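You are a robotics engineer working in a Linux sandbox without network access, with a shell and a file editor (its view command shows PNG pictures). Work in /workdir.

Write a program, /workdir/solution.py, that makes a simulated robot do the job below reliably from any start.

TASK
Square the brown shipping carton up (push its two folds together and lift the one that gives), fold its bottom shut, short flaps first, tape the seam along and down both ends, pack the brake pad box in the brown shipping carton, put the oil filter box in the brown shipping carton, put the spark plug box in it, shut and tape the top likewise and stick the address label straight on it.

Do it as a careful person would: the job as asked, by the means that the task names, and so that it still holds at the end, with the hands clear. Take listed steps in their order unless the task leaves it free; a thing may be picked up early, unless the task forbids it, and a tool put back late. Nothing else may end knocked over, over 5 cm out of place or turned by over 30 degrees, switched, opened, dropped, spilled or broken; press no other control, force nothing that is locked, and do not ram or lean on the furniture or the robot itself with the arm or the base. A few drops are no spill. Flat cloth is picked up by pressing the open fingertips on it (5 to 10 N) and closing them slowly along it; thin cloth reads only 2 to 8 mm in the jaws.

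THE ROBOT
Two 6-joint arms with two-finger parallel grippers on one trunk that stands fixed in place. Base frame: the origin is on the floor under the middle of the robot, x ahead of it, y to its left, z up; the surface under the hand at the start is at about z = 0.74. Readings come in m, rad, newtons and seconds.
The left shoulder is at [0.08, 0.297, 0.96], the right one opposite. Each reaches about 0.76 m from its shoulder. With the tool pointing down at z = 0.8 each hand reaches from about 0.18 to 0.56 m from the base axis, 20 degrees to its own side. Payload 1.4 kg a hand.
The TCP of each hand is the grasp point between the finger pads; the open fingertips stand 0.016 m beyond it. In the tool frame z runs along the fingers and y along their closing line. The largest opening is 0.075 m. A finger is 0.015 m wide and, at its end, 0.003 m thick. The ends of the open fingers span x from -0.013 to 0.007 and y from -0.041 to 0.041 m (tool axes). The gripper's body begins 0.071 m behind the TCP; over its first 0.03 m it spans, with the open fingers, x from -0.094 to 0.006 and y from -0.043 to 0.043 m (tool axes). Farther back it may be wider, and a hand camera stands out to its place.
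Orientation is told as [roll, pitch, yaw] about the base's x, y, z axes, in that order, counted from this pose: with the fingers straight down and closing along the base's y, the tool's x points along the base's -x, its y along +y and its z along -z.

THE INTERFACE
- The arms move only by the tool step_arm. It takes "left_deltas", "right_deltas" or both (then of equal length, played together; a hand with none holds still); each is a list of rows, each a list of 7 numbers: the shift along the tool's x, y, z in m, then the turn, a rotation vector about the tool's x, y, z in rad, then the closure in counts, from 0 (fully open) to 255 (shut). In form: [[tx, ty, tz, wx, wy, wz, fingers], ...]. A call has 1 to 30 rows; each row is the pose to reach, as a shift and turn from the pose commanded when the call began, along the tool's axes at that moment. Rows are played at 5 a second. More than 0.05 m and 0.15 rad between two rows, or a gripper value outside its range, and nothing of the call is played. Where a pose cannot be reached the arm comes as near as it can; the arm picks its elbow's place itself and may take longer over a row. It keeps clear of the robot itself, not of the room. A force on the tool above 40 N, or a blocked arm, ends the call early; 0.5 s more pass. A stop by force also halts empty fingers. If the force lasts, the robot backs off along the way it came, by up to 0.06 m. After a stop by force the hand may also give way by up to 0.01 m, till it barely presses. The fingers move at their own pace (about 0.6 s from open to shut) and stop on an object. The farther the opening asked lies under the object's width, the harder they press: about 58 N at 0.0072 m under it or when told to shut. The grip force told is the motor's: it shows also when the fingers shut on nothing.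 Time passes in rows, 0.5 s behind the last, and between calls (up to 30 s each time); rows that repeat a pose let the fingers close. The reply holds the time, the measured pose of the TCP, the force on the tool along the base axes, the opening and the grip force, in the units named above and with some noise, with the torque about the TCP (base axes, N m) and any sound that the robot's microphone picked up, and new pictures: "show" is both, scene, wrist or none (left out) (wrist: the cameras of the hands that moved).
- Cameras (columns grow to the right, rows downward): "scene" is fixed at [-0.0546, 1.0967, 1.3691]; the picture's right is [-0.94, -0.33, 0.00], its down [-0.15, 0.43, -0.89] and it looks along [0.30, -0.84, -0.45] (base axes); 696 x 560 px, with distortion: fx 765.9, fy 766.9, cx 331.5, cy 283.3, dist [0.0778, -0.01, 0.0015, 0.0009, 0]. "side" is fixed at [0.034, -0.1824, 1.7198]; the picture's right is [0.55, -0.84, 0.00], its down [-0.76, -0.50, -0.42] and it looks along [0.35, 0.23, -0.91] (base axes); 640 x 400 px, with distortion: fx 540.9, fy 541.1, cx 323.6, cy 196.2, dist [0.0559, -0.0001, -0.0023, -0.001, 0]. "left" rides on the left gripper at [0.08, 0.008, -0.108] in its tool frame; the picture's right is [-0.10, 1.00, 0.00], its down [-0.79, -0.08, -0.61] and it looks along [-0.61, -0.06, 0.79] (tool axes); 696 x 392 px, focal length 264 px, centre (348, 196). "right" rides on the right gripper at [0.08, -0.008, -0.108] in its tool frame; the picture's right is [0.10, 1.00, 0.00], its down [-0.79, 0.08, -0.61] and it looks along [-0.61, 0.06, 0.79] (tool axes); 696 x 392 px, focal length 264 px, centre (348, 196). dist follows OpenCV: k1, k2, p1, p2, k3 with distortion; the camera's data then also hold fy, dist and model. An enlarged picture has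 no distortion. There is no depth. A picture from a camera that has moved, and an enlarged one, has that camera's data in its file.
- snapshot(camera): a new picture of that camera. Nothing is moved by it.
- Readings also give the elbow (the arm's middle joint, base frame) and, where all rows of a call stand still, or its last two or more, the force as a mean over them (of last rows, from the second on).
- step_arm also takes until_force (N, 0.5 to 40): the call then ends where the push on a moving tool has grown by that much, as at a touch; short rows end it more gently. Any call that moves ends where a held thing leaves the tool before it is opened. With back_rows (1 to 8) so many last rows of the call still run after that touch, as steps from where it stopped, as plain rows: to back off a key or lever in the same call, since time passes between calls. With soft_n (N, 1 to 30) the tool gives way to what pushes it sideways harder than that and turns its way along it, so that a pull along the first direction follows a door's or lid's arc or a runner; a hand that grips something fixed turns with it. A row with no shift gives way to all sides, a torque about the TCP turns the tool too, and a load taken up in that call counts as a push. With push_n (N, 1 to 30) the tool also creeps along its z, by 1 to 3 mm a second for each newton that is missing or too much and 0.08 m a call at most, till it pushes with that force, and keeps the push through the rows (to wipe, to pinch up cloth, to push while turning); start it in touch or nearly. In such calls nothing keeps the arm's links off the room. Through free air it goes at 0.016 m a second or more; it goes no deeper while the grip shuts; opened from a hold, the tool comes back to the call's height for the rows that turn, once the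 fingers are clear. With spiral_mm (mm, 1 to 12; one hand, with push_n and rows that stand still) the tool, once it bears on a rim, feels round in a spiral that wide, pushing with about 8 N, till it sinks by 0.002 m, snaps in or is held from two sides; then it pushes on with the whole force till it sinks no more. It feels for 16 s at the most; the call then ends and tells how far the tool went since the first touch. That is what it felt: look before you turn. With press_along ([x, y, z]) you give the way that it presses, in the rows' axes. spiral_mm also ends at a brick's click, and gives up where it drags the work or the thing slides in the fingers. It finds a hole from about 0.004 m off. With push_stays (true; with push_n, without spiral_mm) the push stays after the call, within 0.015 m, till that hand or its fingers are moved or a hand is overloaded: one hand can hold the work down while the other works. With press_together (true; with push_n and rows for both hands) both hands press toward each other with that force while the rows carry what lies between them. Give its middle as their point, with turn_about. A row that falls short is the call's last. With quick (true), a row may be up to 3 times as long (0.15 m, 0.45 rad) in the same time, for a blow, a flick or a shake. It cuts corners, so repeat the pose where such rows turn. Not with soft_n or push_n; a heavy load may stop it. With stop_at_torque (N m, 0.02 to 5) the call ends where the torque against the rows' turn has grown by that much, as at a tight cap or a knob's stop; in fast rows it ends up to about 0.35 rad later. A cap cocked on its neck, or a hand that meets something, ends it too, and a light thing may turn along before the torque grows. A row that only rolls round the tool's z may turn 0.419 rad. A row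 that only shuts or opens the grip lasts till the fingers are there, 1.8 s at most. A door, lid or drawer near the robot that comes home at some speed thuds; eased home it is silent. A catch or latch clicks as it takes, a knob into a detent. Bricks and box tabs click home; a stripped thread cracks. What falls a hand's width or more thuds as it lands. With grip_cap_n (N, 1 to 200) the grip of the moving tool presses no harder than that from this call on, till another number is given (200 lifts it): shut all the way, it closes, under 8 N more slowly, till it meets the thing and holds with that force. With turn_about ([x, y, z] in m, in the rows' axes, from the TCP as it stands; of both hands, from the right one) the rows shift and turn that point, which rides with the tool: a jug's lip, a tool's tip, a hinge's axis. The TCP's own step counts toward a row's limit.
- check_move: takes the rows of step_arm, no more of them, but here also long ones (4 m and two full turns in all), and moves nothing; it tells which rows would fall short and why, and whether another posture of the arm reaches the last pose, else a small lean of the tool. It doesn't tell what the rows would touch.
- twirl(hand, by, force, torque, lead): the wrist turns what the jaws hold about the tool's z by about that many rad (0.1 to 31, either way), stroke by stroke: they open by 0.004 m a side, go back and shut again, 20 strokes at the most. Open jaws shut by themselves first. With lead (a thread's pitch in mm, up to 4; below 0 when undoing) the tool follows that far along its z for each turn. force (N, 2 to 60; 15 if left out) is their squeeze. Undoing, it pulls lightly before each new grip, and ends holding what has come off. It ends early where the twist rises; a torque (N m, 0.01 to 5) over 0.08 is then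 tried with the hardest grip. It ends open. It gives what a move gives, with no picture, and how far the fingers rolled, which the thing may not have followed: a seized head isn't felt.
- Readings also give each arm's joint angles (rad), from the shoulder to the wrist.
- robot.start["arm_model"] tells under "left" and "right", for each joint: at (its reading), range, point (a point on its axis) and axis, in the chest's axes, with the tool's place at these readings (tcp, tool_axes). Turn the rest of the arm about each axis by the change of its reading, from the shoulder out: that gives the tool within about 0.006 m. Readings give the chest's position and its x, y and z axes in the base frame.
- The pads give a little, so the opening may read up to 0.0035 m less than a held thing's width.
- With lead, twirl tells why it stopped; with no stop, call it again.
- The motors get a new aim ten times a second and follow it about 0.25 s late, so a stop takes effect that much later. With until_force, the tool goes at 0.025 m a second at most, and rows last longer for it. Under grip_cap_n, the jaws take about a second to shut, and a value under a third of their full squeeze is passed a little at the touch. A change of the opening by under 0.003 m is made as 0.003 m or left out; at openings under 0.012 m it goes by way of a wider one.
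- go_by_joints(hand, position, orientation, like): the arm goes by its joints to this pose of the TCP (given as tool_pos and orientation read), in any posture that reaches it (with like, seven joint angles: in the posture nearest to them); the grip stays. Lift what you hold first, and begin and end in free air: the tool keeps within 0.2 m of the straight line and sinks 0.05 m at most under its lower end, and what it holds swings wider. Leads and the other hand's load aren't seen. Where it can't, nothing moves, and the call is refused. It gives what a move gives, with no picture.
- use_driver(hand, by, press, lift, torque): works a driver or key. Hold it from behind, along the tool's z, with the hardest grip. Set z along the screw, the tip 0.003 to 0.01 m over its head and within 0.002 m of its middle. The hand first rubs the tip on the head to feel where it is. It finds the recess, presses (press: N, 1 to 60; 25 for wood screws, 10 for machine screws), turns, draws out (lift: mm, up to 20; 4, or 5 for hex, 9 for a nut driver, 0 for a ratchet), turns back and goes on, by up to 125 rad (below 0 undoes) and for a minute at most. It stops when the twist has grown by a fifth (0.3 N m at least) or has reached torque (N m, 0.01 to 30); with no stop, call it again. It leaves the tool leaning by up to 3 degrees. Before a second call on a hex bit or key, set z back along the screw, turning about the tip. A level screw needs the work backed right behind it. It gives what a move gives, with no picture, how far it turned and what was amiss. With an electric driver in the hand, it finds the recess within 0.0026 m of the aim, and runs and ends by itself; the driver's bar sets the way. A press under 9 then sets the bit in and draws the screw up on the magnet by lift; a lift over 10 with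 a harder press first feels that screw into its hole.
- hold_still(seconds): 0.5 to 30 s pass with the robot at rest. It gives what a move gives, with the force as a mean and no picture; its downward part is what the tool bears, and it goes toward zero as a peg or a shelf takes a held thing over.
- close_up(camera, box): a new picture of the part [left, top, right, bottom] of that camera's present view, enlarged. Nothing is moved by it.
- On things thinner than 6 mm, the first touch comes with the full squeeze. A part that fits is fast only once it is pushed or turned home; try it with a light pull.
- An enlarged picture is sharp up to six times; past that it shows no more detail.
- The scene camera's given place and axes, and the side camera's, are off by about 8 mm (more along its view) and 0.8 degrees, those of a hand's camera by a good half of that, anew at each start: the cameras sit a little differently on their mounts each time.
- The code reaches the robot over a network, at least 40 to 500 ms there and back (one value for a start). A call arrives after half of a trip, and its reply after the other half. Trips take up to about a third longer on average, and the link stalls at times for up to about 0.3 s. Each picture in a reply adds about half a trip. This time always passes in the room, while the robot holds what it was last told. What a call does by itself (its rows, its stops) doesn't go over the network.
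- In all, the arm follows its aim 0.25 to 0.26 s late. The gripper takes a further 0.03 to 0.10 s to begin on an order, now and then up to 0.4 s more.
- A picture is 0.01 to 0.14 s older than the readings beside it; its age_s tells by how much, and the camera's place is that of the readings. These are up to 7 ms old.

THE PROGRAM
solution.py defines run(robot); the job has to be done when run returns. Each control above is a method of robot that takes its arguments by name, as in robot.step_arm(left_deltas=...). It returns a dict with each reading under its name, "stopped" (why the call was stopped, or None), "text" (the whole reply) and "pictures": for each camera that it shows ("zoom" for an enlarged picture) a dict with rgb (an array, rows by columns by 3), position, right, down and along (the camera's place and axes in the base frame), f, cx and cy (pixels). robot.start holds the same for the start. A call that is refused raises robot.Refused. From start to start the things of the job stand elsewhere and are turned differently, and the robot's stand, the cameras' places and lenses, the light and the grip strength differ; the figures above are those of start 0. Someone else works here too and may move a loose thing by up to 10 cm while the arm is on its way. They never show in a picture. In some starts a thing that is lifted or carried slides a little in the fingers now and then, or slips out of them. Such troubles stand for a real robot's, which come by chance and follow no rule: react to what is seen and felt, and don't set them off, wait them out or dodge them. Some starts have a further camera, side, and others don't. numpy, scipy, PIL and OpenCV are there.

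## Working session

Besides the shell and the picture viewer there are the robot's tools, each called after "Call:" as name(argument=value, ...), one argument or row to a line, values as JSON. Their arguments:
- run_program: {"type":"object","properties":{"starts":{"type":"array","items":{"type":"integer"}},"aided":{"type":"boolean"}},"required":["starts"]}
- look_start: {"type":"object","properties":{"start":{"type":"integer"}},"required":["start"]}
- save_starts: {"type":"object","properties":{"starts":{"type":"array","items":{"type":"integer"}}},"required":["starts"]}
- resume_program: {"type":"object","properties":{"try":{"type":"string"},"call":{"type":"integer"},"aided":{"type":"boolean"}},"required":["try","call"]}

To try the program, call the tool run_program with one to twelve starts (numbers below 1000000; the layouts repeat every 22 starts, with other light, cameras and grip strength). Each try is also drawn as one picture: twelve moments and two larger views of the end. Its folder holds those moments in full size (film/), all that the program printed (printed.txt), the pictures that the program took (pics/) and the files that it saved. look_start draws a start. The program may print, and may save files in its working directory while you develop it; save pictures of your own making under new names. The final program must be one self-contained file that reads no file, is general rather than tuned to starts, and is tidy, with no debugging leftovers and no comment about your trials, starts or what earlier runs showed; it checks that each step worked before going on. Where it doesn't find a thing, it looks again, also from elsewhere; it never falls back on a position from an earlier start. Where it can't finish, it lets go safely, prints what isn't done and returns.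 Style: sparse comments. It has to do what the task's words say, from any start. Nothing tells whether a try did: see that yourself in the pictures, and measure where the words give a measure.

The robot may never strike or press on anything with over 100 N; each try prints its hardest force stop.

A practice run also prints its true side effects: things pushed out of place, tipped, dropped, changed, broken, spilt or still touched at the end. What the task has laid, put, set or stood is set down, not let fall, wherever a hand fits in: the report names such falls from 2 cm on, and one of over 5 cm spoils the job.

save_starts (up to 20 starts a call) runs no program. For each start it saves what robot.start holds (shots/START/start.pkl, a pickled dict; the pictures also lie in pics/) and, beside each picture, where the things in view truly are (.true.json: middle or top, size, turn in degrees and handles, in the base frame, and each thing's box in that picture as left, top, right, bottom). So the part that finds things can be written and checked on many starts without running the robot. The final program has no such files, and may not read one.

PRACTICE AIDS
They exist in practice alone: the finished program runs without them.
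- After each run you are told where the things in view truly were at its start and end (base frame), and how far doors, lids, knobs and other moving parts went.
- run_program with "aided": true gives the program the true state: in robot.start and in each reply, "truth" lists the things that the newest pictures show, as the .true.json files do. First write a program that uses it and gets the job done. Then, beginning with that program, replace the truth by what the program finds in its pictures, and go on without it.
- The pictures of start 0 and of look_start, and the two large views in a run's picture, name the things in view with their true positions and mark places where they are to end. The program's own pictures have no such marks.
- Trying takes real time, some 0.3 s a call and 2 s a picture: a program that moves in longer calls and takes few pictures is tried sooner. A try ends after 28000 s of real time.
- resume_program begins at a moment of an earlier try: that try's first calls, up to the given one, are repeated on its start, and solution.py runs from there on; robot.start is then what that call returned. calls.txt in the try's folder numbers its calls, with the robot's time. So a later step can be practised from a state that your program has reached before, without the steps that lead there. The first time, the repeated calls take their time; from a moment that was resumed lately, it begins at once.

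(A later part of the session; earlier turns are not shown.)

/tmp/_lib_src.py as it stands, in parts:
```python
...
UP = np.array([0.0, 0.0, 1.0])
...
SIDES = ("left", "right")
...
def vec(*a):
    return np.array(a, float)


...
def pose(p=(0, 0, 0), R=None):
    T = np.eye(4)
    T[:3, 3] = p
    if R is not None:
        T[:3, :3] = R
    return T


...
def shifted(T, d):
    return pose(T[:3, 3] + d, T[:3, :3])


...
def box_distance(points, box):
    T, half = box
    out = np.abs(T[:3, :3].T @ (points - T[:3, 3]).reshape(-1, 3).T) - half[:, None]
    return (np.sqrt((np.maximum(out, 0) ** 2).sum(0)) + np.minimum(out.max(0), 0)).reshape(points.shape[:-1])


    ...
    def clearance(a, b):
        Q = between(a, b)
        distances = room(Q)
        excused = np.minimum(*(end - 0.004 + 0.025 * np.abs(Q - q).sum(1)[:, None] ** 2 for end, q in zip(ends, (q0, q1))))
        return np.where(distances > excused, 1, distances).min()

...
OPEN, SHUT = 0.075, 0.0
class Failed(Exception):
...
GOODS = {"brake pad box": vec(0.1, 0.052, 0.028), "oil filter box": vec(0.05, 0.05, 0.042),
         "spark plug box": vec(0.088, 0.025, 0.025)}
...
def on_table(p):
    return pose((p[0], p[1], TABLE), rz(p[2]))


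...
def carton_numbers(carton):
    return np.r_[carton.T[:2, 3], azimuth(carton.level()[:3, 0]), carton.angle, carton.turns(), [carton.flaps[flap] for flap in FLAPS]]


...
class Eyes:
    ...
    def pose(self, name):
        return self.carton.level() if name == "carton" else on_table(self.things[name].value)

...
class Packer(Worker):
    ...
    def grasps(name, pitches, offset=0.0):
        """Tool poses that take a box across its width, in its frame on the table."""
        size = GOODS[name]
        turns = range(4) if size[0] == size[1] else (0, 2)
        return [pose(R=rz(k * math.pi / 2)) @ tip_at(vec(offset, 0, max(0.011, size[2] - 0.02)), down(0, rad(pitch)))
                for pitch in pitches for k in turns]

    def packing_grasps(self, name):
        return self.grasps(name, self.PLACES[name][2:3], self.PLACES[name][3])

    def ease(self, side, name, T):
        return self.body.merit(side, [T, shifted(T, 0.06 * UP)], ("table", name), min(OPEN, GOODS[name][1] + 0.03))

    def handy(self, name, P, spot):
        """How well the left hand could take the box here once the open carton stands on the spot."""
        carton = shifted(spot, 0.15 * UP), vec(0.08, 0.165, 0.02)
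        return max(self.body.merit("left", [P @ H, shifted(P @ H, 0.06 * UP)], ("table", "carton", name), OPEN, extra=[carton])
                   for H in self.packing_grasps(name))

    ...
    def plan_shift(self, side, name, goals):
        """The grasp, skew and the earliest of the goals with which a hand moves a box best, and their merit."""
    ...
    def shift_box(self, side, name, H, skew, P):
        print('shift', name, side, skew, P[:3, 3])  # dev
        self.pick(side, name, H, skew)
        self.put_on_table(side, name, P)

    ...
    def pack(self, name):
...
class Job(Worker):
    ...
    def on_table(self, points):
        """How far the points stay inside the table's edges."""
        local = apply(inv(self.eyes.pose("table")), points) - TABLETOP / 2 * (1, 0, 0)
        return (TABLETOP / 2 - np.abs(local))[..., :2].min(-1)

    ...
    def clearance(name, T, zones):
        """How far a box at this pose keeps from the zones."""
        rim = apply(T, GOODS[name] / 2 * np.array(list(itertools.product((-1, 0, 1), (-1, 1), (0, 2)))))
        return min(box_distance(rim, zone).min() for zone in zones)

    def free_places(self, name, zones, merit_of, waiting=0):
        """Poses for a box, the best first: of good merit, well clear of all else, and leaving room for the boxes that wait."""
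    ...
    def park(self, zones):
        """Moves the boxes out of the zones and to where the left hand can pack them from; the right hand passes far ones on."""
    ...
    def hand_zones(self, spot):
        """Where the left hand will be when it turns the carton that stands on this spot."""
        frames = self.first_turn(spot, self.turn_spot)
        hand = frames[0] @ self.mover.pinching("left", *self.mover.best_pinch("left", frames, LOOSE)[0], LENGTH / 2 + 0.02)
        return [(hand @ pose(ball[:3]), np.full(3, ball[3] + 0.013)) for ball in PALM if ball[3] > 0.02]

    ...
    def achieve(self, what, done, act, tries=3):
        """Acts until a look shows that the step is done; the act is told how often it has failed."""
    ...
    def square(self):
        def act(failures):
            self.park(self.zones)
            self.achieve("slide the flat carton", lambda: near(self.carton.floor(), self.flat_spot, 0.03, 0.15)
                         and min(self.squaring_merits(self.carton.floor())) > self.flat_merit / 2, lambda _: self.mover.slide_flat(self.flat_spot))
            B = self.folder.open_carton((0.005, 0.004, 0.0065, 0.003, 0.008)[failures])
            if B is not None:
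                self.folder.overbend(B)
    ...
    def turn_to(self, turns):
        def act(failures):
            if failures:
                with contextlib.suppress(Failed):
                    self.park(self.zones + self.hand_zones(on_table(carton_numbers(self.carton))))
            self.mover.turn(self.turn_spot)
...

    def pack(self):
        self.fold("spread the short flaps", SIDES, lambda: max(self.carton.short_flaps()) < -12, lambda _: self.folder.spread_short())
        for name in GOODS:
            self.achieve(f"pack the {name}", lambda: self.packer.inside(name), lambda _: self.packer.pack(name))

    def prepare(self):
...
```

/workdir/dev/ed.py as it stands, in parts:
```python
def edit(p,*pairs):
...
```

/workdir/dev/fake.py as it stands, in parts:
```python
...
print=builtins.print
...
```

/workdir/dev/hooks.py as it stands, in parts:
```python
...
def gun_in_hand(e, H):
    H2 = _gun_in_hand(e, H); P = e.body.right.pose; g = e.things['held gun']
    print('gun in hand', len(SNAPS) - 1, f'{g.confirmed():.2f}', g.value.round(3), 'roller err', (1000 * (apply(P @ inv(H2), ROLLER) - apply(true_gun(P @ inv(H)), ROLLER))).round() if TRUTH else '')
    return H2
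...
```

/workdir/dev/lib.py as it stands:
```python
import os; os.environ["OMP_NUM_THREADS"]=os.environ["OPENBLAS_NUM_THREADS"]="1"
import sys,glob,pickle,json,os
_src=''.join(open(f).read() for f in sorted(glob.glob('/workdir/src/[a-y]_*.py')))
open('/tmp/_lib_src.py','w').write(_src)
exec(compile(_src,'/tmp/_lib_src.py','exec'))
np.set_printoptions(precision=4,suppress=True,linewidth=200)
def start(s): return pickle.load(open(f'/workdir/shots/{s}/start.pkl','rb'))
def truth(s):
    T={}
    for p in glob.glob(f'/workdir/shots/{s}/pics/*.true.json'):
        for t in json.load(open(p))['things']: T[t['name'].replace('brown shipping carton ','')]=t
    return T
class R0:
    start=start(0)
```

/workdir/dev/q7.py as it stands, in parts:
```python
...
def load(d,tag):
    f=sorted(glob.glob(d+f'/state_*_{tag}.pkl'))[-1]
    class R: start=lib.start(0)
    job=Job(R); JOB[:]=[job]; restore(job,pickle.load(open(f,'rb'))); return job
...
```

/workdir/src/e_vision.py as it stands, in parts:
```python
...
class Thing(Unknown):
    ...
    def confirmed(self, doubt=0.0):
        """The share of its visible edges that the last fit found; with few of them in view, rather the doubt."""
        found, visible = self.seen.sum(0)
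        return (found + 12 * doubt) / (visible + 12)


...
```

```bash
cd /workdir && cat src/a_geom.py | sed -n 1,128p | grep -n "def " ; sed -n '/^def choose/,/^def /p' src/a_geom.py; sed -n '/^def free_path/,$p' src/b_arm.py; cat src/l_label.py; tail -32 runs/062_start53/out.txt | cut -c1-220
```

```text
21:def vec(*a):
25:def unit(v):
30:def rot(v):
34:def rotvec(R):
38:def rx(a):
43:def ry(a):
48:def rz(a):
53:def wrap(a, period=2 * math.pi):
57:def pose(p=(0, 0, 0), R=None):
65:def inv(T):
69:def apply(T, p):
73:def shifted(T, d):
77:def turned(T, point, turn):
82:def blend(A, B, t):
86:def gap(A, B):
90:def near(A, B, distance, angle):
94:def axes(z, x=None, y=None):
102:def down(yaw=0.0, pitch=0.0):
107:def heading(angle):
111:def azimuth(v):
115:def choose(options, merits_of, enough=1.0):
def choose(options, merits_of, enough=1.0):
    """The earliest option whose worst merit is about the best, and that merit."""
    best = None, -math.inf
    for option in options:
        worst = enough
        for merit in merits_of(option):
            worst = min(worst, merit)
            if worst < best[1] + 0.01:
                break
        else:
            best = option, worst
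        if best[1] >= enough:
            break
    return best
def free_path(side, q0, q1, room):
    """Joint waypoints round the obstacles; room gives the distance to each of them for rows of joint angles."""
    ends = room(np.array([q0, q1]))
    if ends[1].min() < -0.004:
        return None
    rng = np.random.default_rng(0)

    def clearance(a, b):
        Q = between(a, b)
        distances = room(Q)
        excused = np.minimum(*(end - 0.004 + 0.025 * np.abs(Q - q).sum(1)[:, None] ** 2 for end, q in zip(ends, (q0, q1))))
        return np.where(distances > excused, 1, distances).min()

    def roomy(poses, margin):
        Q = np.array([q for q, slack in (solve(side, T) for T in poses) if slack > 0.06]).reshape(-1, 6)
        return list(Q[room(Q).min(1) > margin]) if len(Q) else []

    ways = [unit(way) for way in itertools.product((0, -1, 1), (0, -1, 1), (1, 0)) if any(way)]
    for margin in (0.035, 0.027, 0.018, 0.01):
        if clearance(q0, q1) > margin:
            return [q0, q1]
        nodes, edges = [q0, q1, *roomy([REST[side]], margin)], {(0, 1): False}
        for k, T in enumerate((tool(side, q0), tool(side, q1))):
            near = roomy([*links(side, nodes[k] + rng.normal(0, 0.2, (40, 6)))[-1],
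                          *(shifted(T, reach * way) for reach in (0.05, 0.1, 0.16) for way in (*ways, -T[:3, 2]))], margin + 0.005)
            for q in itertools.islice((q for q in near[::-1] if clearance(nodes[k], q) > margin), 8):
                edges[k, len(nodes)] = True
                nodes.append(q)
        for _ in range(3):
            cost = np.linalg.norm((np.array(nodes)[:, None] - nodes) * SLOWNESS, axis=2) + 0.3
            for k in np.flatnonzero(ends.min(1) < margin):
                cost[k] = cost[:, k] = [cost[k, j] * edges.get((k, j), False) for j in range(len(nodes))]
            for edge, free in edges.items():
                cost[edge] = cost[edge[::-1]] = cost[edge] * free
            for _ in range(70):
                before = dijkstra(cost, indices=1, return_predecessors=True)[1]
                if before[0] < 0:
                    break
                path = [0]
                while path[-1] != 1:
                    path.append(before[path[-1]])
                for edge in map(tuple, map(sorted, itertools.pairwise(path))):
                    if edge not in edges:
                        edges[edge] = clearance(nodes[edge[0]], nodes[edge[1]]) > margin
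                    if not edges[edge]:
                        cost[edge] = cost[edge[::-1]] = 0
                        break
                else:
                    return [nodes[i] for i in path]
            middles = links(side, q0 + rng.uniform(0, 1, (50, 1)) * (q1 - q0))[-1]
            nodes += roomy([pose(T[:3, 3] + rng.normal((0, 0.04 * SIGN[side], 0.1), 0.07), rot(rng.normal(0, 0.15, 3)) @ T[:3, :3])
                            for T in middles], margin + 0.02)[:10]
    return None


# ---------------------------------------------------------------- the label

class Labeller(Worker):
    THIRD, PINCHED = LABEL[0] / 3, 0.024
    SPOT = pose((-0.024, 0.004, LID), rz(rad(90)))

    @staticmethod
    def pointing(pitch):
        """The hand pointing ahead and down with one finger over the other."""
        return axes(vec(math.cos(pitch), 0, -math.sin(pitch)), y=UP)

    @staticmethod
    def openings(pitch):
        return max(0.035, 0.027 / math.cos(pitch)) * vec(1, 1, 1, 1, 0.5, 0, 0, 0)

    def taking(self, pitch):
        """Poses in front of the label's free end, round it, bending it up with the lower finger as the jaws shut, and away with it."""
        R, crease = self.pointing(pitch), vec(-0.026 - self.THIRD / 2, 0, FEEDER[2])
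        ends = [crease + self.THIRD * vec(-math.cos(a), 0, math.sin(a)) for a in np.linspace(0, pitch, 4)]
        ends = [*(ends[0] - [(0.025, 0, -0.02), (0.025, 0, 0.005), (0.001, 0, 0.005)]), *ends[1:], *(ends[-1] + [(-0.02, 0, 0.04), (-0.02, 0, 0.12)])]
        return [self.eyes.pose("feeder") @ tip_at(end + R @ vec(0, opening / 2, self.THIRD - self.PINCHED), R)
                for end, opening in zip(ends, self.openings(pitch))]

    def laying(self, M, pitch):
        """Poses that land the label's hanging end and then lay it flat round the middle of the frame."""
        R = self.pointing(pitch)
        points = [vec(LABEL[0] / 2 - 2 * self.THIRD * math.cos(a), 0, 2 * self.THIRD * math.sin(a)) - self.PINCHED * R[:, 2]
                  for a in np.linspace(pitch + rad(17), 0, 5)]
        return [M @ tip_at(p, R) for p in [points[0] + 0.03 * UP] + points]

    def seen_on(self, T, half):
        """The points of a level rectangle that look like the label, in its frame, and their share of the label's area."""
        points = np.mgrid[-half[0]:half[0]:0.003, -half[1]:half[1]:0.003, 0:1].reshape(3, -1).T
        shown = self.eyes.showing(apply(T, points), "white")
        print('label seen', (shown > 0.5).sum() * 0.003 ** 2 / LABEL[:2].prod(), shown.mask.mean())  # dev
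        return points[shown.filled(0) > 0.5], (shown.filled(0) > 0.5).sum() * 0.003 ** 2 / LABEL[:2].prod()

    def on_lid(self):
        return self.seen_on(shifted(self.carton.level(), LID * UP), (WIDTH / 2, LENGTH / 2))

    def stuck(self):
        return not self.body.right.load and self.on_lid()[1] > 0.3

    def inspect(self):
        _, sides, turn = cv2.minAreaRect(self.on_lid()[0][:, :2].astype(np.float32))
        print('label at', self.on_lid()[0].mean(0), np.round(sides, 3), round(wrap(turn, 90), 1))  # dev
        if abs(wrap(turn, 90)) > 10:
            raise Failed("the label lies askew")

    def take(self):
        body = self.body
        pitch, merit = body.best("right", np.radians([30, 38, 46, 54, 62, 68]), self.taking, lambda _: 0.5, ignore=("feeder",), width=0.045)
        print('label', deg(pitch), merit)  # dev
        openings = self.openings(pitch)
        self.approach("feeder", right=self.taking(pitch)[0], grip={"right": openings[0]})
        poses = self.taking(pitch)
        for T in poses[1:3]:
            body.move(right=T, speed=0.03, hold=1)
            body.settle("right", tolerance=0.002)
        for T, opening in zip(poses[3:6], openings[3:]):
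            body.move(right=T, grip={"right": opening}, speed=0.04, hold=1 if opening else 4)
        body.right.load, body.right.carried = "label", np.array([(0, -0.015, 0.07, 0.045)])
        body.move(right=poses[6:], speed=0.05)
        self.eyes.snap()

    def stick(self):
        body = self.body
        if not body.right.load:
            self.take()
        if self.seen_on(self.eyes.pose("feeder") @ pose((-0.0265, 0, FEEDER[2])), LABEL / 2)[1] > 0.85:
            body.right.let_go()
            raise Failed("the label is still on the feeder")
        M = self.carton.level() @ self.SPOT
        pitch, merit = body.best("right", np.radians([38, 30, 46]), lambda pitch: self.laying(M, pitch), ignore=("carton",), width=0.012)
        print('lay', deg(pitch), merit)  # dev
        self.approach("carton", right=self.laying(M, pitch)[0])
        M = self.carton.level() @ self.SPOT
        lowering = self.laying(M, pitch)
        body.move(right=lowering, speed=0.03, hold=1)
        body.right.let_go()
        self.check('laid')
        spots = [apply(M, (k * self.THIRD, side * 0.018, 0)) for k in (0, 1, -1) for side in (1, -1)]
        options = [leaning(down(rad(yaw), rad(pitch)), M[:3, 0], rad(lean)) for lean in (20, 0, 35) for yaw in (-40, -90, 0) for pitch in (15, 35)]
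        R, merit = body.best("left", options, lambda R: [tip_at(p + 0.02 * UP, R) for p in spots[:4]], ignore=("carton",), width=0, alone=False)
        print('press', merit)  # dev
        body.go(left=tip_at(spots[0] + 0.03 * UP, R), grip={"left": SHUT})
        for k, spot in enumerate(spots):
            body.move(left=tip_at(spot + 0.015 * UP, R))
            body.move(left=tip_at(spot, R), push={"left": -6 * UP}, speed=0.03, hold=2)
            if k == 1:
                body.grip("right", 0.012)
                body.move(right=shifted(body.right.aim, -0.035 * M[:3, 0] + 0.005 * UP), speed=0.03)
                body.move(right=shifted(body.right.aim, -0.05 * M[:3, 0] + 0.06 * UP))
            body.move(left=tip_at(spot + 0.015 * UP, R), push={"left": STILL})
        self.check('stuck')
        body.rest()
trying to place the carton: no free path for the arms
see 86 #974 carton 0.87 0 0 0 0 0 0 0 0 0 0 0 0 0 1s
{'left': ((34, 15), 0.988), 'right': ((34, 62), np.float64(0.41318685238601843))} 0.105
  no path left 0.3s start left base 0.161 goal carton left 0.024 slack 0.39
  no path right 0.3s start right base 0.168 goal feeder 0.009 slack 0.06
  no path left 0.3s start left base 0.152 goal carton left 0.024 slack 0.39
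  no path right 0.3s start right base 0.168 goal feeder 0.009 slack 0.06
  no path left 0.3s start left base 0.152 goal carton left 0.024 slack 0.39
  no path right 0.3s start right base 0.166 goal feeder 0.009 slack 0.06
trying to place the carton: no free path for the arms
see 87 #984 carton 0.85 0 0 0 0 0 0 0 0 0 0 0 0 0 1s
{'left': ((34, 15), 0.988), 'right': ((34, 62), np.float64(0.41318792306743307))} 0.105
  no path left 0.3s start left base 0.160 goal carton left 0.024 slack 0.40
  no path right 0.3s start right base 0.173 goal feeder 0.009 slack 0.06
  no path left 0.3s start left base 0.152 goal carton left 0.024 slack 0.40
  no path right 0.3s start right base 0.173 goal feeder 0.009 slack 0.06
  no path left 0.3s start left base 0.152 goal carton left 0.024 slack 0.40
  no path right 0.3s start right base 0.166 goal feeder 0.009 slack 0.06
trying to place the carton: no free path for the arms
see 88 #994 carton 0.85 0 0 0 0 0 0 0 0 0 0 0 0 0 1s
{'left': ((34, 15), 0.988), 'right': ((34, 62), np.float64(0.41318900829432365))} 0.105
  no path left 0.3s start left base 0.163 goal carton left 0.024 slack 0.40
  no path right 0.3s start right base 0.173 goal feeder 0.009 slack 0.06
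  no path left 0.3s start left base 0.152 goal carton left 0.024 slack 0.40
  no path right 0.3s start right base 0.173 goal feeder 0.009 slack 0.06
  no path left 0.3s start left base 0.152 goal carton left 0.024 slack 0.40
  no path right 0.3s start right base 0.166 goal feeder 0.009 slack 0.06
trying to place the carton: no free path for the arms
see 89 #1004 carton 0.86 -1 0 0 0 0 0 0 0 0 0 0 0 0 1s
Stopped: could not place the carton. Not done: stick the label on.
see 90 #1012 carton 0.84 0 0 0 0 0 0 0 0 0 0 0 0 0 1s
MARK 38_move 1012 t 1446.2
```

```bash
cd /workdir && tail -32 runs/062_start18/out.txt | cut -c1-200; echo ------; tail -25 runs/062_start51/out.txt | cut -c1-200; cat dev/q7.py; cat dev/k3.py; cat dev/ed.py
```

```text
MARK 21_turn 535 t 749.2
see 47 #541 carton 0.84 0 0 0 0 0 -1 -1 0 0 0 0 0 0 2s
#543 spread le=[  4 -21  12] re=[ 5 19 12]: th=87 lt=-48 rt=-49 c=[385  23 792] yaw=-1 turn=-90 tilt=-0 FL=[-1 -4  7] FR=[-1  3  6]
#545 back le=[ 5 -3  4] re=[4 0 2]: th=87 lt=-24 rt=-25 c=[385  24 792] yaw=-1 turn=-90 tilt=-0 FL=[ 0  0 -2] FR=[ 1 -1 -1]
see 48 #550 carton 0.86 1 0 0 0 0 -1 -1 -1 1 0 0 0 0 2s
MARK 22_spread 550 t 774.8
inside brake pad box 0.0 0.09251471825063078
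see 49 #558 brake pad box 0.87 0 2 0 1s
the brake pad box is not between the fingers
inside brake pad box 0.0 0.09251471825063078
see 50 #568 brake pad box 0.67 0 2 0 1s
the brake pad box has moved
inside brake pad box 0.0 0.09251471825063078
see 51 #574 brake pad box 0.86 -1 1 0 1s
the brake pad box is not between the fingers
inside brake pad box 0.0 0.09251471825063078
see 52 #584 brake pad box 0.86 0 1 0 1s
the brake pad box is not between the fingers
inside brake pad box 0.0 0.09251471825063078
see 53 #594 brake pad box 0.86 0 1 0 1s
the brake pad box is not between the fingers
inside brake pad box 0.0 0.09251471825063078
see 54 #603 brake pad box 0.86 0 1 0 1s
the brake pad box is not between the fingers
inside brake pad box 0.0 0.09251471825063078
Stopped: could not pack the brake pad box. Not done: pack the goods, fold the top shut, tape the top, put the tape gun back, stick the label on.
see 55 #614 carton 0.87 0 0 0 0 0 0 -1 -1 1 0 0 0 0 2s
shift gun 1.0
see 56 #620 gun 0.59 1 1 0 1s
see 57 #639 gun 0.64 1 1 0 1s
see 58 #643 carton 0.89 0 -1 0 0 0 0 -1 -1 0 0 0 0 0 1s
MARK 23_move 643 t 868.7
------
MARK 20_pack 542 t 731.3
inside spark plug box 0.0 0.19259882253994953
see 51 #549 spark plug box 0.87 -1 0 0 1s
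the spark plug box has moved
inside spark plug box 0.0 0.17157275021026072
see 52 #557 spark plug box 0.76 -2 -1 0 0s
trying to pack the spark plug box: the jaws missed the spark plug box
see 53 #575 carton 0.84 -1 0 0 0 0 1 0 0 0 0 0 0 0 1s
see 53 #575 spark plug box 0.79 -1 1 0 0s
inside spark plug box 0.0 0.16989066442388562
see 54 #583 spark plug box 0.78 -1 -1 0 1s
trying to pack the spark plug box: the jaws missed the spark plug box
see 55 #601 carton 0.85 -1 0 0 0 0 1 0 0 -1 0 0 0 0 2s
inside spark plug box 0.0 0.16989066442388562
see 56 #609 spark plug box 0.77 -1 1 0 1s
trying to pack the spark plug box: the jaws missed the spark plug box
see 57 #627 carton 0.84 -1 0 0 0 0 1 0 0 -1 0 0 0 0 3s
inside spark plug box 0.0 0.16989066442388562
Stopped: could not pack the spark plug box. Not done: pack the goods, fold the top shut, tape the top, put the tape gun back, stick the label on.
see 58 #635 carton 0.85 0 0 0 0 0 1 0 0 -1 0 0 0 0 2s
shift gun 1.0
see 59 #641 gun 0.62 2 2 0 0s
see 60 #657 gun 0.64 2 -1 0 0s
see 61 #661 carton 0.87 -1 0 0 0 0 1 0 0 0 0 0 0 0 3s
MARK 21_move 661 t 873.6
from fake import *
import glob
def load(d,tag):
    f=sorted(glob.glob(d+f'/state_*_{tag}.pkl'))[-1]
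    class R: start=lib.start(0)
    job=Job(R); JOB[:]=[job]; restore(job,pickle.load(open(f,'rb'))); return job
if __name__=='__main__':
  P0=Labeller.pointing
  for d in ['056_start0','056_start4','056_start14','056_start10','055_start16','056_start3']:
    job=load('../runs/'+d,'place'); l=job.labeller; b=job.body
    print(d,job.eyes.things['feeder'].value)
    for skew in (-60,-45,-30,0,30,45,60):
        Labeller.pointing=staticmethod(lambda p:P0(p)@ry(rad(skew)))
        M=l.carton.level()@l.SPOT
        print('  ',skew,l.pointing(0.5)[:,2].round(1),np.round([b.merit('right',l.taking(rad(p)),('feeder',),0.035) for p in (30,38,46,54,62)],1),'lay',np.round([b.merit('right',l.laying(M,rad(p)),('carton',),0.012) for p in (30,38,46)],1))
from fake import *
def one(s):
    job=fresh(s); t=time.time()
    try: job.run()
    except Exception as x: OUT.append('!! '+repr(x)+' '+str([f'{f.name}:{f.lineno}' for f in traceback.extract_tb(x.__traceback__)][1:]))
    open(f'/tmp/fake{s}.txt','w').write('\n'.join(OUT))
    return f'== {s} clock {CLOCK[0]:.0f} cpu {time.time()-t:.0f}\n'+''.join(l[:150]+'\n' for l in dict.fromkeys(OUT) if '!!' in l or 'no path' in l or 'trying' in l or 'Stopped' in l)
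from multiprocessing import Pool
print(''.join(Pool(2).map(one,list(map(int,sys.argv[1:])) or range(22),1)))
def edit(p,*pairs):
    import glob
    p=glob.glob('/workdir/src/'+p+'_*.py')[0] if len(p)==1 else '/workdir/'+p
    s=open(p).read()
    for a,b in pairs:
        if '…' in a:
            x,y=a.split('…'); i=s.index(x); j=s.index(y,i+len(x))+len(y) if y else len(s); s=s[:i]+b+s[j:]
        else:
            assert a in s,(p,a); s=s.replace(a,b)
    open(p,'w').write(s)
```

```bash
cd /workdir && cat > dev/q10.py <<'E'
import pickle,glob,sys,numpy as np
for d in sorted(glob.glob('../runs/056_*')+glob.glob('../runs/06[12]_*')):
    try: L=pickle.load(open(d+'/log.pkl','rb'))
    except Exception: continue
    last={}; out=[]
    for l in L:
        r=l['r']
        if 'left_tool_pos' in r: hands=[np.array(r[s+'_tool_pos']) for s in ('left','right')]; w=[r[s+'_gripper_force'] for s in ('left','right')]
        for t in r.get('truth') or []:
            n=t['name']
            if n in ('brake pad box','oil filter box','spark plug box','red tape gun','label feeder'):
                c=np.array(t['centre'])
                if n in last and np.linalg.norm(c-last[n][0])>0.025 and max(w)<1 and last[n][2]<1 and abs(c[2]-last[n][0][2])<0.002:
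                    out.append(f"#{l['n']} {n[:5]} {last[n][0][:2].round(2)} d={(c-last[n][0])[:2].round(3)} dyaw={t['yaw']-last[n][1]:.0f}")
                last[n]=(c,t['yaw'],max(w))
    print(d[8:],'; '.join(out))
E
cd dev && python3 q10.py; sed -n '/def confirmed/,/^$/p' ../src/e_vision.py; grep -n "GOODS = " -A2 ../src/d_things.py; cat fake.py
```

```text
056_start0 
056_start1 
056_start10 #80 oil f [0.3  0.14] d=[-0.003 -0.091] dyaw=-1
056_start11 
056_start14 
056_start20 
056_start3 
056_start4 
056_start6 
056_start7 #63 brake [0.58 0.14] d=[0.051 0.047] dyaw=6
056_start8 
056_start9 
061_start1 
061_start12 
061_start15 
061_start17 
061_start18 
061_start19 
061_start21 
061_start24 
061_start27 
061_start38 
061_start4 
061_start6 
062_start17 
062_start18 
062_start19 
062_start24 
062_start38 
062_start4 
062_start51 
062_start53 
062_start55 
062_start57 
062_start58 
062_start64 
    def confirmed(self, doubt=0.0):
        """The share of its visible edges that the last fit found; with few of them in view, rather the doubt."""
        found, visible = self.seen.sum(0)
        return (found + 12 * doubt) / (visible + 12)

11:GOODS = {"brake pad box": vec(0.1, 0.052, 0.028), "oil filter box": vec(0.05, 0.05, 0.042),
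12-         "spark plug box": vec(0.088, 0.025, 0.025)}
13-TABLETOP = vec(0.633, 1.2, 0.025)
"""Offline stand-in: arms follow their aims exactly, looks confirm what is expected."""
from lib import *
import lib, time
exec(open('/workdir/dev/hooks.py').read(), vars(lib))
from lib import *
print=builtins.print
CLOCK=[0.0]
def fake_call(self, name, **kw):
    COUNT[0]+=1; self.heard.append('rip')
    n=max([len(kw.get(s+'_deltas',[])) for s in SIDES]); CLOCK[0]+=n/5+0.8
    for a in self.arm.values():
        a.pose=a.aim.copy(); a.q=a.aim_q.copy(); a.width=a.width if a.load else a.opening
        if solve(a.side,a.aim)[1]<0 and not getattr(a,'warned',0)==COUNT[0]-1: lib.print('  !! unreachable',a.side,a.aim[:3,3],round(solve(a.side,a.aim)[1],2),[f.name for f in traceback.extract_stack()][-6:-3])
        if solve(a.side,a.aim)[1]<0: a.warned=COUNT[0]
    return {'stopped':None,'pictures':{},'text':''}
Body.call=fake_call
def fake_touch(self, side, way, force=7):
    self.move(**{side: shifted(self.arm[side].aim, 0.55*way)}); return True
def fake_grip(self, side, opening, force=200):
    self.move(grip={side:opening}); a=self.arm[side]; e=JOB[0].eyes
    if opening==0: a.width=min([(np.linalg.norm(e.pose(n)[:3,3]-a.tip),GOODS[n][1] if n in GOODS else 0.02) for n in ('gun',*GOODS)])[1]
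    return a.width
Body.touch,Body.grip=fake_touch,fake_grip
Worker.check=Job.check=Worker.gun_report=lambda job,tag:None
Worker.mark=Job.mark=lambda job,tag:(lib.print('MARK',tag),JOB[0].eyes.state())
Eyes.survey=Eyes.snap=lambda e:e.note()
Eyes.find=lambda e,n:True
Eyes.gun_in_hand=lambda e,H:H
Eyes.showing=lambda e,points,colour:np.ma.array(np.ones(len(points))*(colour!='white' or any(l.startswith('press') for l in OUT)),mask=np.zeros(len(points),bool))
Eyes.colours=lambda e,points:np.ma.array([np.zeros(np.shape(points))+(np.arange(7)<3)[:,None]])
def fresh(s):
    class R: start=lib.start(s)
    job=Job(R); JOB[:]=[job]; OUT.clear(); CLOCK[0]=0; e=job.eyes
    values,e.lens=pickle.load(open('/workdir/dev/layouts.pkl','rb'))[s]
    for n,v in values.items(): e.things[n].expect(v); e.things[n].seen=np.ones((1,2)); e.placed.append(n)
    e.note(); return job
```

```bash
cd /workdir && cat > dev/q10.py <<'E'
import pickle,glob,sys,numpy as np
for d in sorted(sum([glob.glob(f'../runs/{r}_*') for r in sys.argv[1:]],[])):
    try: L=pickle.load(open(d+'/log.pkl','rb'))
    except Exception: continue
    last={}; out=[]
    for l in L:
        r=l['r']
        if 'left_tool_pos' in r: hands=np.array([r[s+'_tool_pos'] for s in ('left','right')]); w=np.array([r[s+'_gripper_force']*(r[s+'_grip_width']>0.008) for s in ('left','right')])
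        for n in last:
            if ((w>1)&(np.linalg.norm(hands-last[n][0],axis=1)<(0.15 if 'gun' in n else 0.06))).any(): last[n][2]=1
        for t in r.get('truth') or []:
            n=t['name']
            if n in ('brake pad box','oil filter box','spark plug box','red tape gun','label feeder'):
                c=np.array(t['centre'])
                if n in last and np.linalg.norm(c-last[n][0])>0.02 and not last[n][2] and abs(c[2]-last[n][0][2])<0.002:
                    out.append(f"#{l['n']} {n[:5]} {last[n][0][:2].round(2)} d={(c-last[n][0])[:2].round(3)} dyaw={t['yaw']-last[n][1]:.0f} hand {np.linalg.norm(hands-last[n][0],axis=1).min():.2f}")
                last[n]=[c,t['yaw'],0]
    if out: print(d[8:],'; '.join(out))
E
cd dev && python3 q10.py 053 055 056 061 062
```

```text
053_start13 #570 brake [0.36 0.01] d=[ 0.02 -0.07] dyaw=29 hand 0.09
053_start2 #67 brake [0.48 0.27] d=[-0.018  0.074] dyaw=54 hand 0.08; #91 oil f [0.68 0.18] d=[-0.247  0.34 ] dyaw=310 hand 0.44
055_start14 #56 brake [0.3  0.16] d=[0.047 0.023] dyaw=-3 hand 0.08
055_start2 #505 oil f [0.45 0.52] d=[-0.051 -0.02 ] dyaw=2 hand 0.03; #610 spark [ 0.38 -0.05] d=[ 0.037 -0.009] dyaw=27 hand 0.12; #611 brake [0.38 0.03] d=[ 0.013 -0.032] dyaw=28 hand 0.09; #611 spark [ 0.42 -0.06] d=[ 0.05  -0.002] dyaw=28 hand 0.13
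055_start20 #66 brake [0.49 0.13] d=[-0.114  0.231] dyaw=-25 hand 0.27
055_start5 #622 brake [ 0.36 -0.01] d=[ 0.012 -0.07 ] dyaw=22 hand 0.06; #622 oil f [ 0.44 -0.04] d=[ 0.018 -0.037] dyaw=22 hand 0.12; #622 spark [ 0.4 -0.1] d=[ 0.044 -0.048] dyaw=22 hand 0.12
055_start6 #59 brake [0.54 0.14] d=[0.039 0.029] dyaw=2 hand 0.07; #77 brake [0.58 0.16] d=[-0.204  0.204] dyaw=-55 hand 0.29; #100 oil f [0.56 0.27] d=[-0.096  0.119] dyaw=-146 hand 0.15
056_start0 #684 brake [0.36 0.01] d=[ 0.023 -0.054] dyaw=22 hand 0.08
056_start1 #168 brake [0.37 0.34] d=[0.002 0.029] dyaw=-5 hand 0.17; #168 spark [0.56 0.31] d=[0.005 0.025] dyaw=-4 hand 0.23
056_start10 #66 brake [0.48 0.19] d=[-0.104  0.18 ] dyaw=4 hand 0.21; #80 oil f [0.3  0.14] d=[-0.003 -0.091] dyaw=-1 hand 0.08
056_start11 #166 spark [0.57 0.16] d=[0.006 0.089] dyaw=89 hand 0.09; #666 brake [0.39 0.02] d=[ 0.006 -0.067] dyaw=23 hand 0.06; #666 spark [ 0.44 -0.07] d=[ 0.039 -0.041] dyaw=23 hand 0.13
056_start14 #602 brake [ 0.36 -0.01] d=[ 0.011 -0.069] dyaw=19 hand 0.06; #602 oil f [ 0.44 -0.04] d=[ 0.018 -0.042] dyaw=19 hand 0.11; #602 spark [ 0.4 -0.1] d=[ 0.04  -0.052] dyaw=19 hand 0.13
056_start20 #88 oil f [0.63 0.07] d=[-0.17   0.298] dyaw=-236 hand 0.33
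056_start3 #63 brake [0.5  0.21] d=[-0.12   0.157] dyaw=-50 hand 0.20; #595 brake [0.35 0.05] d=[ 0.007 -0.053] dyaw=26 hand 0.09; #595 oil f [ 0.42 -0.  ] d=[ 0.027 -0.018] dyaw=-334 hand 0.13; #595 spark [ 0.36 -0.05] d=[ 0.052 -0.042] dyaw=26 hand 0.14; #596 brake [0.36 0.  ] d=[ 0.024 -0.064] dyaw=28 hand 0.09; #596 oil f [ 0.44 -0.02] d=[ 0.025 -0.02 ] dyaw=28 hand 0.14; #596 spark [ 0.41 -0.09] d=[ 0.06 -0.03] dyaw=28 hand 0.14
056_start4 #64 oil f [0.46 0.33] d=[0.037 0.039] dyaw=268 hand 0.06; #785 brake [ 0.37 -0.03] d=[-0.006  0.095] dyaw=-45 hand 0.23
056_start7 #63 brake [0.58 0.14] d=[0.051 0.047] dyaw=6 hand 0.03; #105 oil f [0.47 0.21] d=[0.034 0.182] dyaw=-58 hand 0.19
056_start8 #63 brake [0.49 0.18] d=[-0.057  0.253] dyaw=-77 hand 0.26
056_start9 #582 brake [0.37 0.02] d=[ 0.019 -0.047] dyaw=27 hand 0.07; #582 spark [ 0.41 -0.07] d=[ 0.053 -0.02 ] dyaw=26 hand 0.13
061_start1 #65 brake [0.44 0.07] d=[-0.071  0.27 ] dyaw=-7 hand 0.28; #651 brake [0.35 0.06] d=[ 0.008 -0.051] dyaw=25 hand 0.07; #651 oil f [0.41 0.  ] d=[ 0.027 -0.017] dyaw=25 hand 0.12; #651 spark [ 0.35 -0.04] d=[ 0.051 -0.04 ] dyaw=25 hand 0.14; #652 brake [0.36 0.01] d=[ 0.026 -0.063] dyaw=27 hand 0.07; #652 oil f [ 0.44 -0.02] d=[ 0.028 -0.022] dyaw=27 hand 0.12; #652 spark [ 0.4  -0.08] d=[ 0.062 -0.031] dyaw=27 hand 0.13
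061_start12 #66 brake [0.47 0.24] d=[-0.098  0.104] dyaw=-31 hand 0.15; #92 oil f [0.66 0.14] d=[-0.279  0.319] dyaw=6 hand 0.44; #584 spark [ 0.36 -0.04] d=[ 0.053 -0.01 ] dyaw=25 hand 0.13; #585 spark [ 0.41 -0.05] d=[ 0.061 -0.004] dyaw=27 hand 0.14
061_start15 #811 spark [ 0.41 -0.04] d=[-0.048  0.014] dyaw=-27 hand 0.09
061_start17 #731 brake [0.35 0.24] d=[ 0.301 -0.345] dyaw=1 hand 0.26; #835 brake [0.36 0.24] d=[ 0.301 -0.356] dyaw=1 hand 0.26; #894 brake [0.35 0.23] d=[ 0.302 -0.356] dyaw=2 hand 0.26; #2092 brake [ 0.59 -0.11] d=[-0.218  0.373] dyaw=18 hand 0.44
061_start18 #65 brake [0.41 0.23] d=[-0.101  0.078] dyaw=-131 hand 0.13; #90 oil f [0.55 0.24] d=[-0.237  0.211] dyaw=-61 hand 0.33
061_start21 #96 spark [0.25 0.33] d=[0.251 0.034] dyaw=-18 hand 0.25
061_start24 #65 brake [0.48 0.27] d=[-0.045  0.046] dyaw=25 hand 0.07; #94 oil f [0.68 0.18] d=[-0.157  0.219] dyaw=278 hand 0.29
061_start27 #593 spark [ 0.4 -0.1] d=[ 0.046 -0.051] dyaw=22 hand 0.12
061_start6 #96 oil f [0.56 0.27] d=[-0.078  0.089] dyaw=-151 hand 0.12; #684 brake [ 0.43 -0.01] d=[ 0.008 -0.08 ] dyaw=24 hand 0.07; #684 oil f [ 0.49 -0.03] d=[ 0.01  -0.051] dyaw=23 hand 0.11; #684 spark [ 0.45 -0.1 ] d=[ 0.043 -0.061] dyaw=23 hand 0.12
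062_start17 #180 brake [0.42 0.27] d=[0.    0.052] dyaw=-21 hand 0.17; #634 brake [0.36 0.01] d=[ 0.017 -0.059] dyaw=24 hand 0.09; #634 spark [ 0.41 -0.08] d=[ 0.05  -0.032] dyaw=23 hand 0.14
062_start18 #171 oil f [0.31 0.32] d=[-0.004  0.047] dyaw=-2 hand 0.16; #559 brake [0.32 0.47] d=[ 0.049 -0.013] dyaw=0 hand 0.04
062_start19 #61 brake [0.48 0.07] d=[-0.076  0.211] dyaw=-326 hand 0.22
062_start24 #559 brake [ 0.38 -0.  ] d=[ 0.003 -0.062] dyaw=22 hand 0.08; #559 spark [ 0.42 -0.09] d=[ 0.034 -0.039] dyaw=22 hand 0.14
062_start4 #61 oil f [0.47 0.33] d=[0.034 0.06 ] dyaw=298 hand 0.08
062_start51 #544 spark [0.58 0.3 ] d=[ 0.02  -0.054] dyaw=2 hand 0.08
062_start53 #569 brake [0.35 0.06] d=[ 0.009 -0.044] dyaw=28 hand 0.08; #569 oil f [ 0.41 -0.01] d=[ 0.032 -0.007] dyaw=28 hand 0.13; #569 spark [ 0.35 -0.04] d=[ 0.056 -0.031] dyaw=28 hand 0.14; #570 brake [0.36 0.02] d=[ 0.03  -0.057] dyaw=29 hand 0.07; #570 oil f [ 0.44 -0.01] d=[ 0.034 -0.012] dyaw=29 hand 0.12; #570 spark [ 0.41 -0.07] d=[ 0.067 -0.023] dyaw=29 hand 0.13
062_start55 #113 oil f [0.71 0.18] d=[-0.217  0.201] dyaw=-43 hand 0.30; #231 spark [0.56 0.29] d=[0.008 0.063] dyaw=-5 hand 0.19
062_start57 #92 oil f [0.46 0.18] d=[0.018 0.11 ] dyaw=-150 hand 0.12
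062_start58 #665 brake [ 0.36 -0.  ] d=[ 0.012 -0.071] dyaw=19 hand 0.06; #665 spark [ 0.39 -0.1 ] d=[ 0.04  -0.054] dyaw=19 hand 0.12
062_start64 #60 brake [0.48 0.13] d=[-0.113  0.239] dyaw=-26 hand 0.27
```

```bash
cd /workdir && cat > dev/q11.py <<'E'
import pickle,glob,sys,numpy as np
d,name,a,b=sys.argv[1:5]
for l in pickle.load(open('../runs/'+d+'/log.pkl','rb')):
    if int(a)<=l['n']<=int(b):
        r=l['r']; t=[t for t in r.get('truth') or [] if t['name'].startswith(name)]
        print(l['n'],l['name'],np.round(l['pose']['left'][:3,3],3),np.round(l['pose']['left'][:3,2],2),r.get('left_wrist_force'),[(np.round(x['centre'],3),x['yaw']) for x in t])
E
cd dev; grep -n "MARK" ../runs/062_start17/out.txt | head -9; python3 q11.py 062_start17 brake 168 183; grep -n "MARK" ../runs/062_start55/out.txt | head -9; python3 q11.py 062_start55 spark 222 233; sed -n '/^PALM/,/^$/p' ../src/b_arm.py; sed -n '/^def hand_balls/,/^def box_d/p' ../src/b_arm.py
```

```text
19:MARK 00_move 54 t 57.2
41:MARK 01_bring 132 t 163.9
44:MARK 02_slide 152 t 191.5
62:MARK 03_bring 187 t 236.5
65:MARK 04_slide 205 t 264.5
78:MARK 05_square 236 t 308.9
89:MARK 06_turn 255 t 333.1
99:MARK 07_fold 275 t 360.5
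108:MARK 08_place 293 t 382.4
168 step_arm [0.407 0.096 0.754] [ 0.26 -0.46 -0.85] [2.7, 8.5, 2.2] [(array([0.417, 0.255, 0.754]), 30.0)]
169 step_arm [0.407 0.096 0.754] [ 0.26 -0.46 -0.85] [0.6, 11.7, 4.0] [(array([0.417, 0.255, 0.754]), 30.0)]
170 step_arm [0.407 0.097 0.754] [ 0.26 -0.45 -0.85] [0.3, 14.4, 4.0] [(array([0.417, 0.255, 0.754]), 30.0)]
171 step_arm [0.407 0.097 0.754] [ 0.26 -0.45 -0.85] [0.5, 15.4, 1.9] [(array([0.417, 0.255, 0.754]), 30.0)]
172 step_arm [0.408 0.097 0.754] [ 0.26 -0.45 -0.85] [0.4, 13.5, 4.6] [(array([0.417, 0.255, 0.754]), 30.0)]
173 step_arm [0.407 0.097 0.754] [ 0.26 -0.46 -0.85] [0.6, 9.4, 4.3] [(array([0.417, 0.255, 0.754]), 30.0)]
174 step_arm [0.408 0.097 0.755] [ 0.26 -0.46 -0.85] [0.3, 8.5, 2.2] [(array([0.417, 0.255, 0.754]), 30.0)]
175 step_arm [0.408 0.097 0.755] [ 0.26 -0.46 -0.85] [-1.5, 7.1, 2.7] [(array([0.417, 0.255, 0.754]), 30.0)]
176 step_arm [0.408 0.099 0.753] [ 0.28 -0.57 -0.77] [0.5, 5.9, 5.4] [(array([0.417, 0.255, 0.754]), 30.0)]
177 step_arm [0.408 0.1   0.753] [ 0.27 -0.58 -0.76] [-2.7, 3.3, 6.7] [(array([0.417, 0.255, 0.754]), 30.0)]
178 step_arm [0.412 0.267 0.916] [ 0.31 -0.44 -0.84] [-0.2, 0.3, -2.0] [(array([0.417, 0.255, 0.754]), 30.0)]
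179 step_arm [0.405 0.268 0.915] [ 0.28 -0.44 -0.85] [1.4, -0.9, -2.2] [(array([0.416, 0.266, 0.754]), 20.0)]
180 step_arm [0.405 0.268 0.915] [ 0.28 -0.44 -0.85] [-0.2, -0.2, -2.1] [(array([0.416, 0.318, 0.754]), -1.0)]
181 step_arm [0.405 0.268 0.915] [ 0.28 -0.44 -0.85] [0.0, -0.4, -2.4] [(array([0.416, 0.318, 0.754]), -1.0)]
182 step_arm [0.404 0.268 0.915] [ 0.28 -0.44 -0.85] [0.3, -0.4, -3.1] [(array([0.416, 0.318, 0.754]), -1.0)]
183 step_arm [0.404 0.268 0.915] [ 0.28 -0.44 -0.85] [0.1, 0.5, -2.5] [(array([0.416, 0.318, 0.754]), -1.0)]
19:MARK 00_move 51 t 59.3
51:MARK 01_bring 162 t 206.3
56:MARK 02_slide 197 t 256.7
79:MARK 03_bring 238 t 309.7
83:MARK 04_slide 256 t 337.4
101:MARK 05_bring 319 t 427.0
102:MARK 06_slide 319 t 427.0
107:MARK 07_bring 338 t 452.2
108:MARK 08_slide 338 t 452.2
222 step_arm [0.459 0.112 0.756] [ 0.27 -0.47 -0.84] [0.2, 19.5, 3.5] [(array([0.56 , 0.275, 0.752]), -90.0)]
223 step_arm [0.46  0.112 0.756] [ 0.27 -0.47 -0.84] [-2.7, 16.0, 3.4] [(array([0.56 , 0.275, 0.752]), -90.0)]
224 step_arm [0.46  0.113 0.757] [ 0.27 -0.47 -0.84] [-0.9, 12.0, 3.2] [(array([0.56 , 0.275, 0.752]), -90.0)]
225 step_arm [0.46  0.112 0.757] [ 0.27 -0.47 -0.84] [1.0, 8.8, 3.2] [(array([0.56 , 0.275, 0.752]), -90.0)]
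226 step_arm [0.46  0.112 0.757] [ 0.27 -0.47 -0.84] [0.9, 7.2, 2.0] [(array([0.56 , 0.275, 0.752]), -90.0)]
227 step_arm [0.46  0.115 0.755] [ 0.28 -0.58 -0.77] [-1.1, 8.0, 7.2] [(array([0.56 , 0.275, 0.752]), -90.0)]
228 step_arm [0.46  0.115 0.756] [ 0.28 -0.59 -0.76] [-1.2, 2.3, 7.0] [(array([0.56 , 0.275, 0.752]), -90.0)]
229 step_arm [0.457 0.285 0.916] [ 0.32 -0.43 -0.84] [1.3, -0.3, -1.6] [(array([0.56 , 0.275, 0.752]), -90.0)]
230 step_arm [0.45  0.285 0.916] [ 0.3  -0.44 -0.85] [0.9, 0.4, -2.1] [(array([0.564, 0.29 , 0.752]), -91.0)]
231 step_arm [0.45  0.285 0.916] [ 0.3  -0.44 -0.85] [1.8, 0.2, -2.0] [(array([0.572, 0.353, 0.752]), -96.0)]
232 step_arm [0.45  0.285 0.916] [ 0.3  -0.44 -0.85] [0.5, -0.5, -1.8] [(array([0.572, 0.353, 0.752]), -96.0)]
233 step_arm [0.45  0.285 0.916] [ 0.3  -0.44 -0.85] [0.9, -0.3, -2.1] [(array([0.572, 0.353, 0.752]), -96.0)]
PALM = np.array([(x, y, -0.084, 0.014) for x in np.linspace(-0.08, -0.008, 4) for y in np.linspace(-0.032, 0.032, 4)]
                + [(-OFFSET, 0, z, 0.032) for z in (-0.115, -0.145, -0.175)]
                + [(-0.083, 0, -0.11, 0.015), (0.087, 0, -0.117, 0.025)]
                + [(x, 0, -0.126, 0.009) for x in (0.005, 0.025, 0.045, 0.065)])
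FIXED = {"table": (pose((0.8, 0, TABLE - 0.5)), vec(0.7, 1.2, 0.5)),
         "platform": (pose((-0.05, 0, 0.845)), vec(0.215, 0.44, 0.035)),
         "post": (pose((-0.02, 0, 1.3)), vec(0.05, 0.05, 0.45)),
         "left base": (pose((0.06, 0.3, 0.93)), vec(0.055, 0.05, 0.07)),
         "right base": (pose((0.06, -0.3, 0.93)), vec(0.055, 0.05, 0.07))}

def hand_balls(width):
    finger = FINGER + (0, width / 2, 0, 0)
    return np.vstack([finger, finger * (1, -1, 1, 1), PALM])


def poking(point, R, way, width=0.0):
    """The tool pose whose fingertips meet, at this point, a surface that lies across the way."""
    balls = hand_balls(width)
    balls = balls[balls[:, 2] > 0.01]
    weights = np.exp(balls[:, :3] @ (way @ R) / 0.002)
    return tip_at(point - 0.003 * way, R, weights @ balls[:, :3] / weights.sum())


def arm_balls(side, q, carried, whole=False):
    """Centres and radii of balls that cover the arm and the balls that ride with the tool."""
    shoulder, elbow, wrist, cross, axis, T = links(side, q)
    P = [cross + 0.06 * axis, (cross + wrist) / 2 + 0.035 * axis, wrist]
    P += [elbow + t * (wrist - elbow) for t in (0, 0.2, 0.4, 0.6, 0.8)]
    radii = [0.038, 0.035, 0.038, 0.048, 0.043, 0.038, 0.035, 0.035]
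    if whole:
        P += [shoulder + t * (elbow - shoulder) for t in (0.2, 0.4, 0.6, 0.8)]
        radii += [0.04] * 4
    hand = carried[:, :3] @ T[:, :3, :3].transpose(0, 2, 1) + T[:, None, :3, 3]
    return np.concatenate([hand, np.stack(P, 1)], 1), np.r_[carried[:, 3], radii]


def box_distance(points, box):
```

```bash
cd /workdir/dev && cat > /tmp/e1.py <<'E'
from ed import edit
edit('k',
('    def handy(self, name, P, spot):…for H in self.packing_grasps(name))\n',
'''    def handy(self, name, P, spot=None):
        """How well the left hand could take the box here to pack it; with a spot, once the open carton stands there."""
        if spot is None:
            return max(self.ease("left", name, P @ H) for H in self.packing_grasps(name))
        carton = shifted(spot, 0.15 * UP), vec(0.08, 0.165, 0.02)
        return max(self.body.merit("left", [P @ H, shifted(P @ H, 0.06 * UP)], ("table", "carton", name), OPEN, extra=[carton])
                   for H in self.packing_grasps(name))
'''))
edit('y',
('return min(box_distance(rim, zone).min() for zone in zones)','return min((box_distance(rim, zone).min() for zone in zones), default=1.0)'),
('    def park(self, zones):…act, 9)\n',
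'''    def park(self, zones, spot, wanted=tuple(GOODS)):
        """Moves boxes out of the zones and to where the left hand can pack them from; the right hand passes far ones on."""
        packer, eyes = self.packer, self.eyes

        def misplaced():
            return [name for name in wanted if name in eyes.placed
                    and (self.clearance(name, eyes.pose(name), zones) < 0 or packer.handy(name, eyes.pose(name), spot) < 0.2)]

        def act(_):
            names = misplaced()
            beside = [name for name in GOODS if name in eyes.placed and name not in names
                      and self.clearance(name, eyes.pose(name), [self.body.boxes[other] for other in names]) < 0.04]
            for side, name in (*itertools.product(SIDES, names), *itertools.product(["left"], beside)):
                if side == "left":
                    goals = self.free_places(name, zones, lambda P: packer.handy(name, P, spot), len(names) - 1)
                else:
                    goals = self.free_places(name, [], lambda P: max(packer.ease("left", name, P @ H) for H in packer.grasps(name, (30,))))
                plan, merit = packer.plan_shift(side, name, goals)
                print('park', name, side, len(goals), merit)  # dev
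                if merit > 0.1:
                    return packer.shift_box(side, name, *plan)
            raise Failed("a box is out of the hands' reach")
        self.achieve("bring the goods to hand", lambda: not misplaced(), act, 9)
'''),
('self.park(self.zones)','self.park(self.zones, self.turn_spot)'),
('self.park(self.zones + self.hand_zones(on_table(carton_numbers(self.carton))))','self.park(self.zones + self.hand_zones(on_table(carton_numbers(self.carton))), self.turn_spot)'),
('''    def pack(self):
''','''    def pack(self):
        def act(_):
            self.park([], None, [name])
            self.packer.pack(name)
'''),
('lambda _: self.packer.pack(name))','act)'))
edit('dev/hooks.py',("f'{g.confirmed():.2f}', g.value","f'{g.confirmed():.2f}' if hasattr(g, 'seen') and np.ndim(g.seen) == 2 else '-', g.value"))
E
python3 /tmp/e1.py 2>&1 || PYTHONPATH=. python3 /tmp/e1.py; grep -n "seen" ../src/e_vision.py; tail -12 ../runs/062_start38/out.txt | cut -c1-200; cat lib.py
```

```text
Traceback (most recent call last):
  File "/tmp/e1.py", line 1, in <module>
    from ed import edit
ModuleNotFoundError: No module named 'ed'
77:        found, visible = self.seen.sum(0)
265:            seen = np.zeros((len(things), len(views), 2))
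280:                np.add.at(seen[:, v], owner[part], np.c_[(confidence > 0) & (np.abs(miss) < 2), np.ones(len(part))])
287:    for thing, counts in zip(things, seen):
288:        thing.seen = counts
    ~~~~~~~~~~~~~~~^^
  File "solution.py", line 1856, in tape
    self.hold(eyes.gun_in_hand(self.H))
              ~~~~~~~~~~~~~~~~^^^^^^^^
  File "solution.py", line 2510, in gun_in_hand
    print('gun in hand', len(SNAPS) - 1, f'{g.confirmed():.2f}', g.value.round(3), 'roller err', (1000 * (apply(P @ inv(H2), ROLLER) - apply(true_gun(P @ inv(H)), ROLLER))).round() if TRUTH else '')
                                            ~~~~~~~~~~~^^
  File "solution.py", line 824, in confirmed
    found, visible = self.seen.sum(0)
                     ^^^^^^^^^
AttributeError: 'Thing' object has no attribute 'seen'

import os; os.environ["OMP_NUM_THREADS"]=os.environ["OPENBLAS_NUM_THREADS"]="1"
import sys,glob,pickle,json,os
_src=''.join(open(f).read() for f in sorted(glob.glob('/workdir/src/[a-y]_*.py')))
open('/tmp/_lib_src.py','w').write(_src)
exec(compile(_src,'/tmp/_lib_src.py','exec'))
np.set_printoptions(precision=4,suppress=True,linewidth=200)
def start(s): return pickle.load(open(f'/workdir/shots/{s}/start.pkl','rb'))
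def truth(s):
    T={}
    for p in glob.glob(f'/workdir/shots/{s}/pics/*.true.json'):
        for t in json.load(open(p))['things']: T[t['name'].replace('brown shipping carton ','')]=t
    return T
class R0:
    start=start(0)
```

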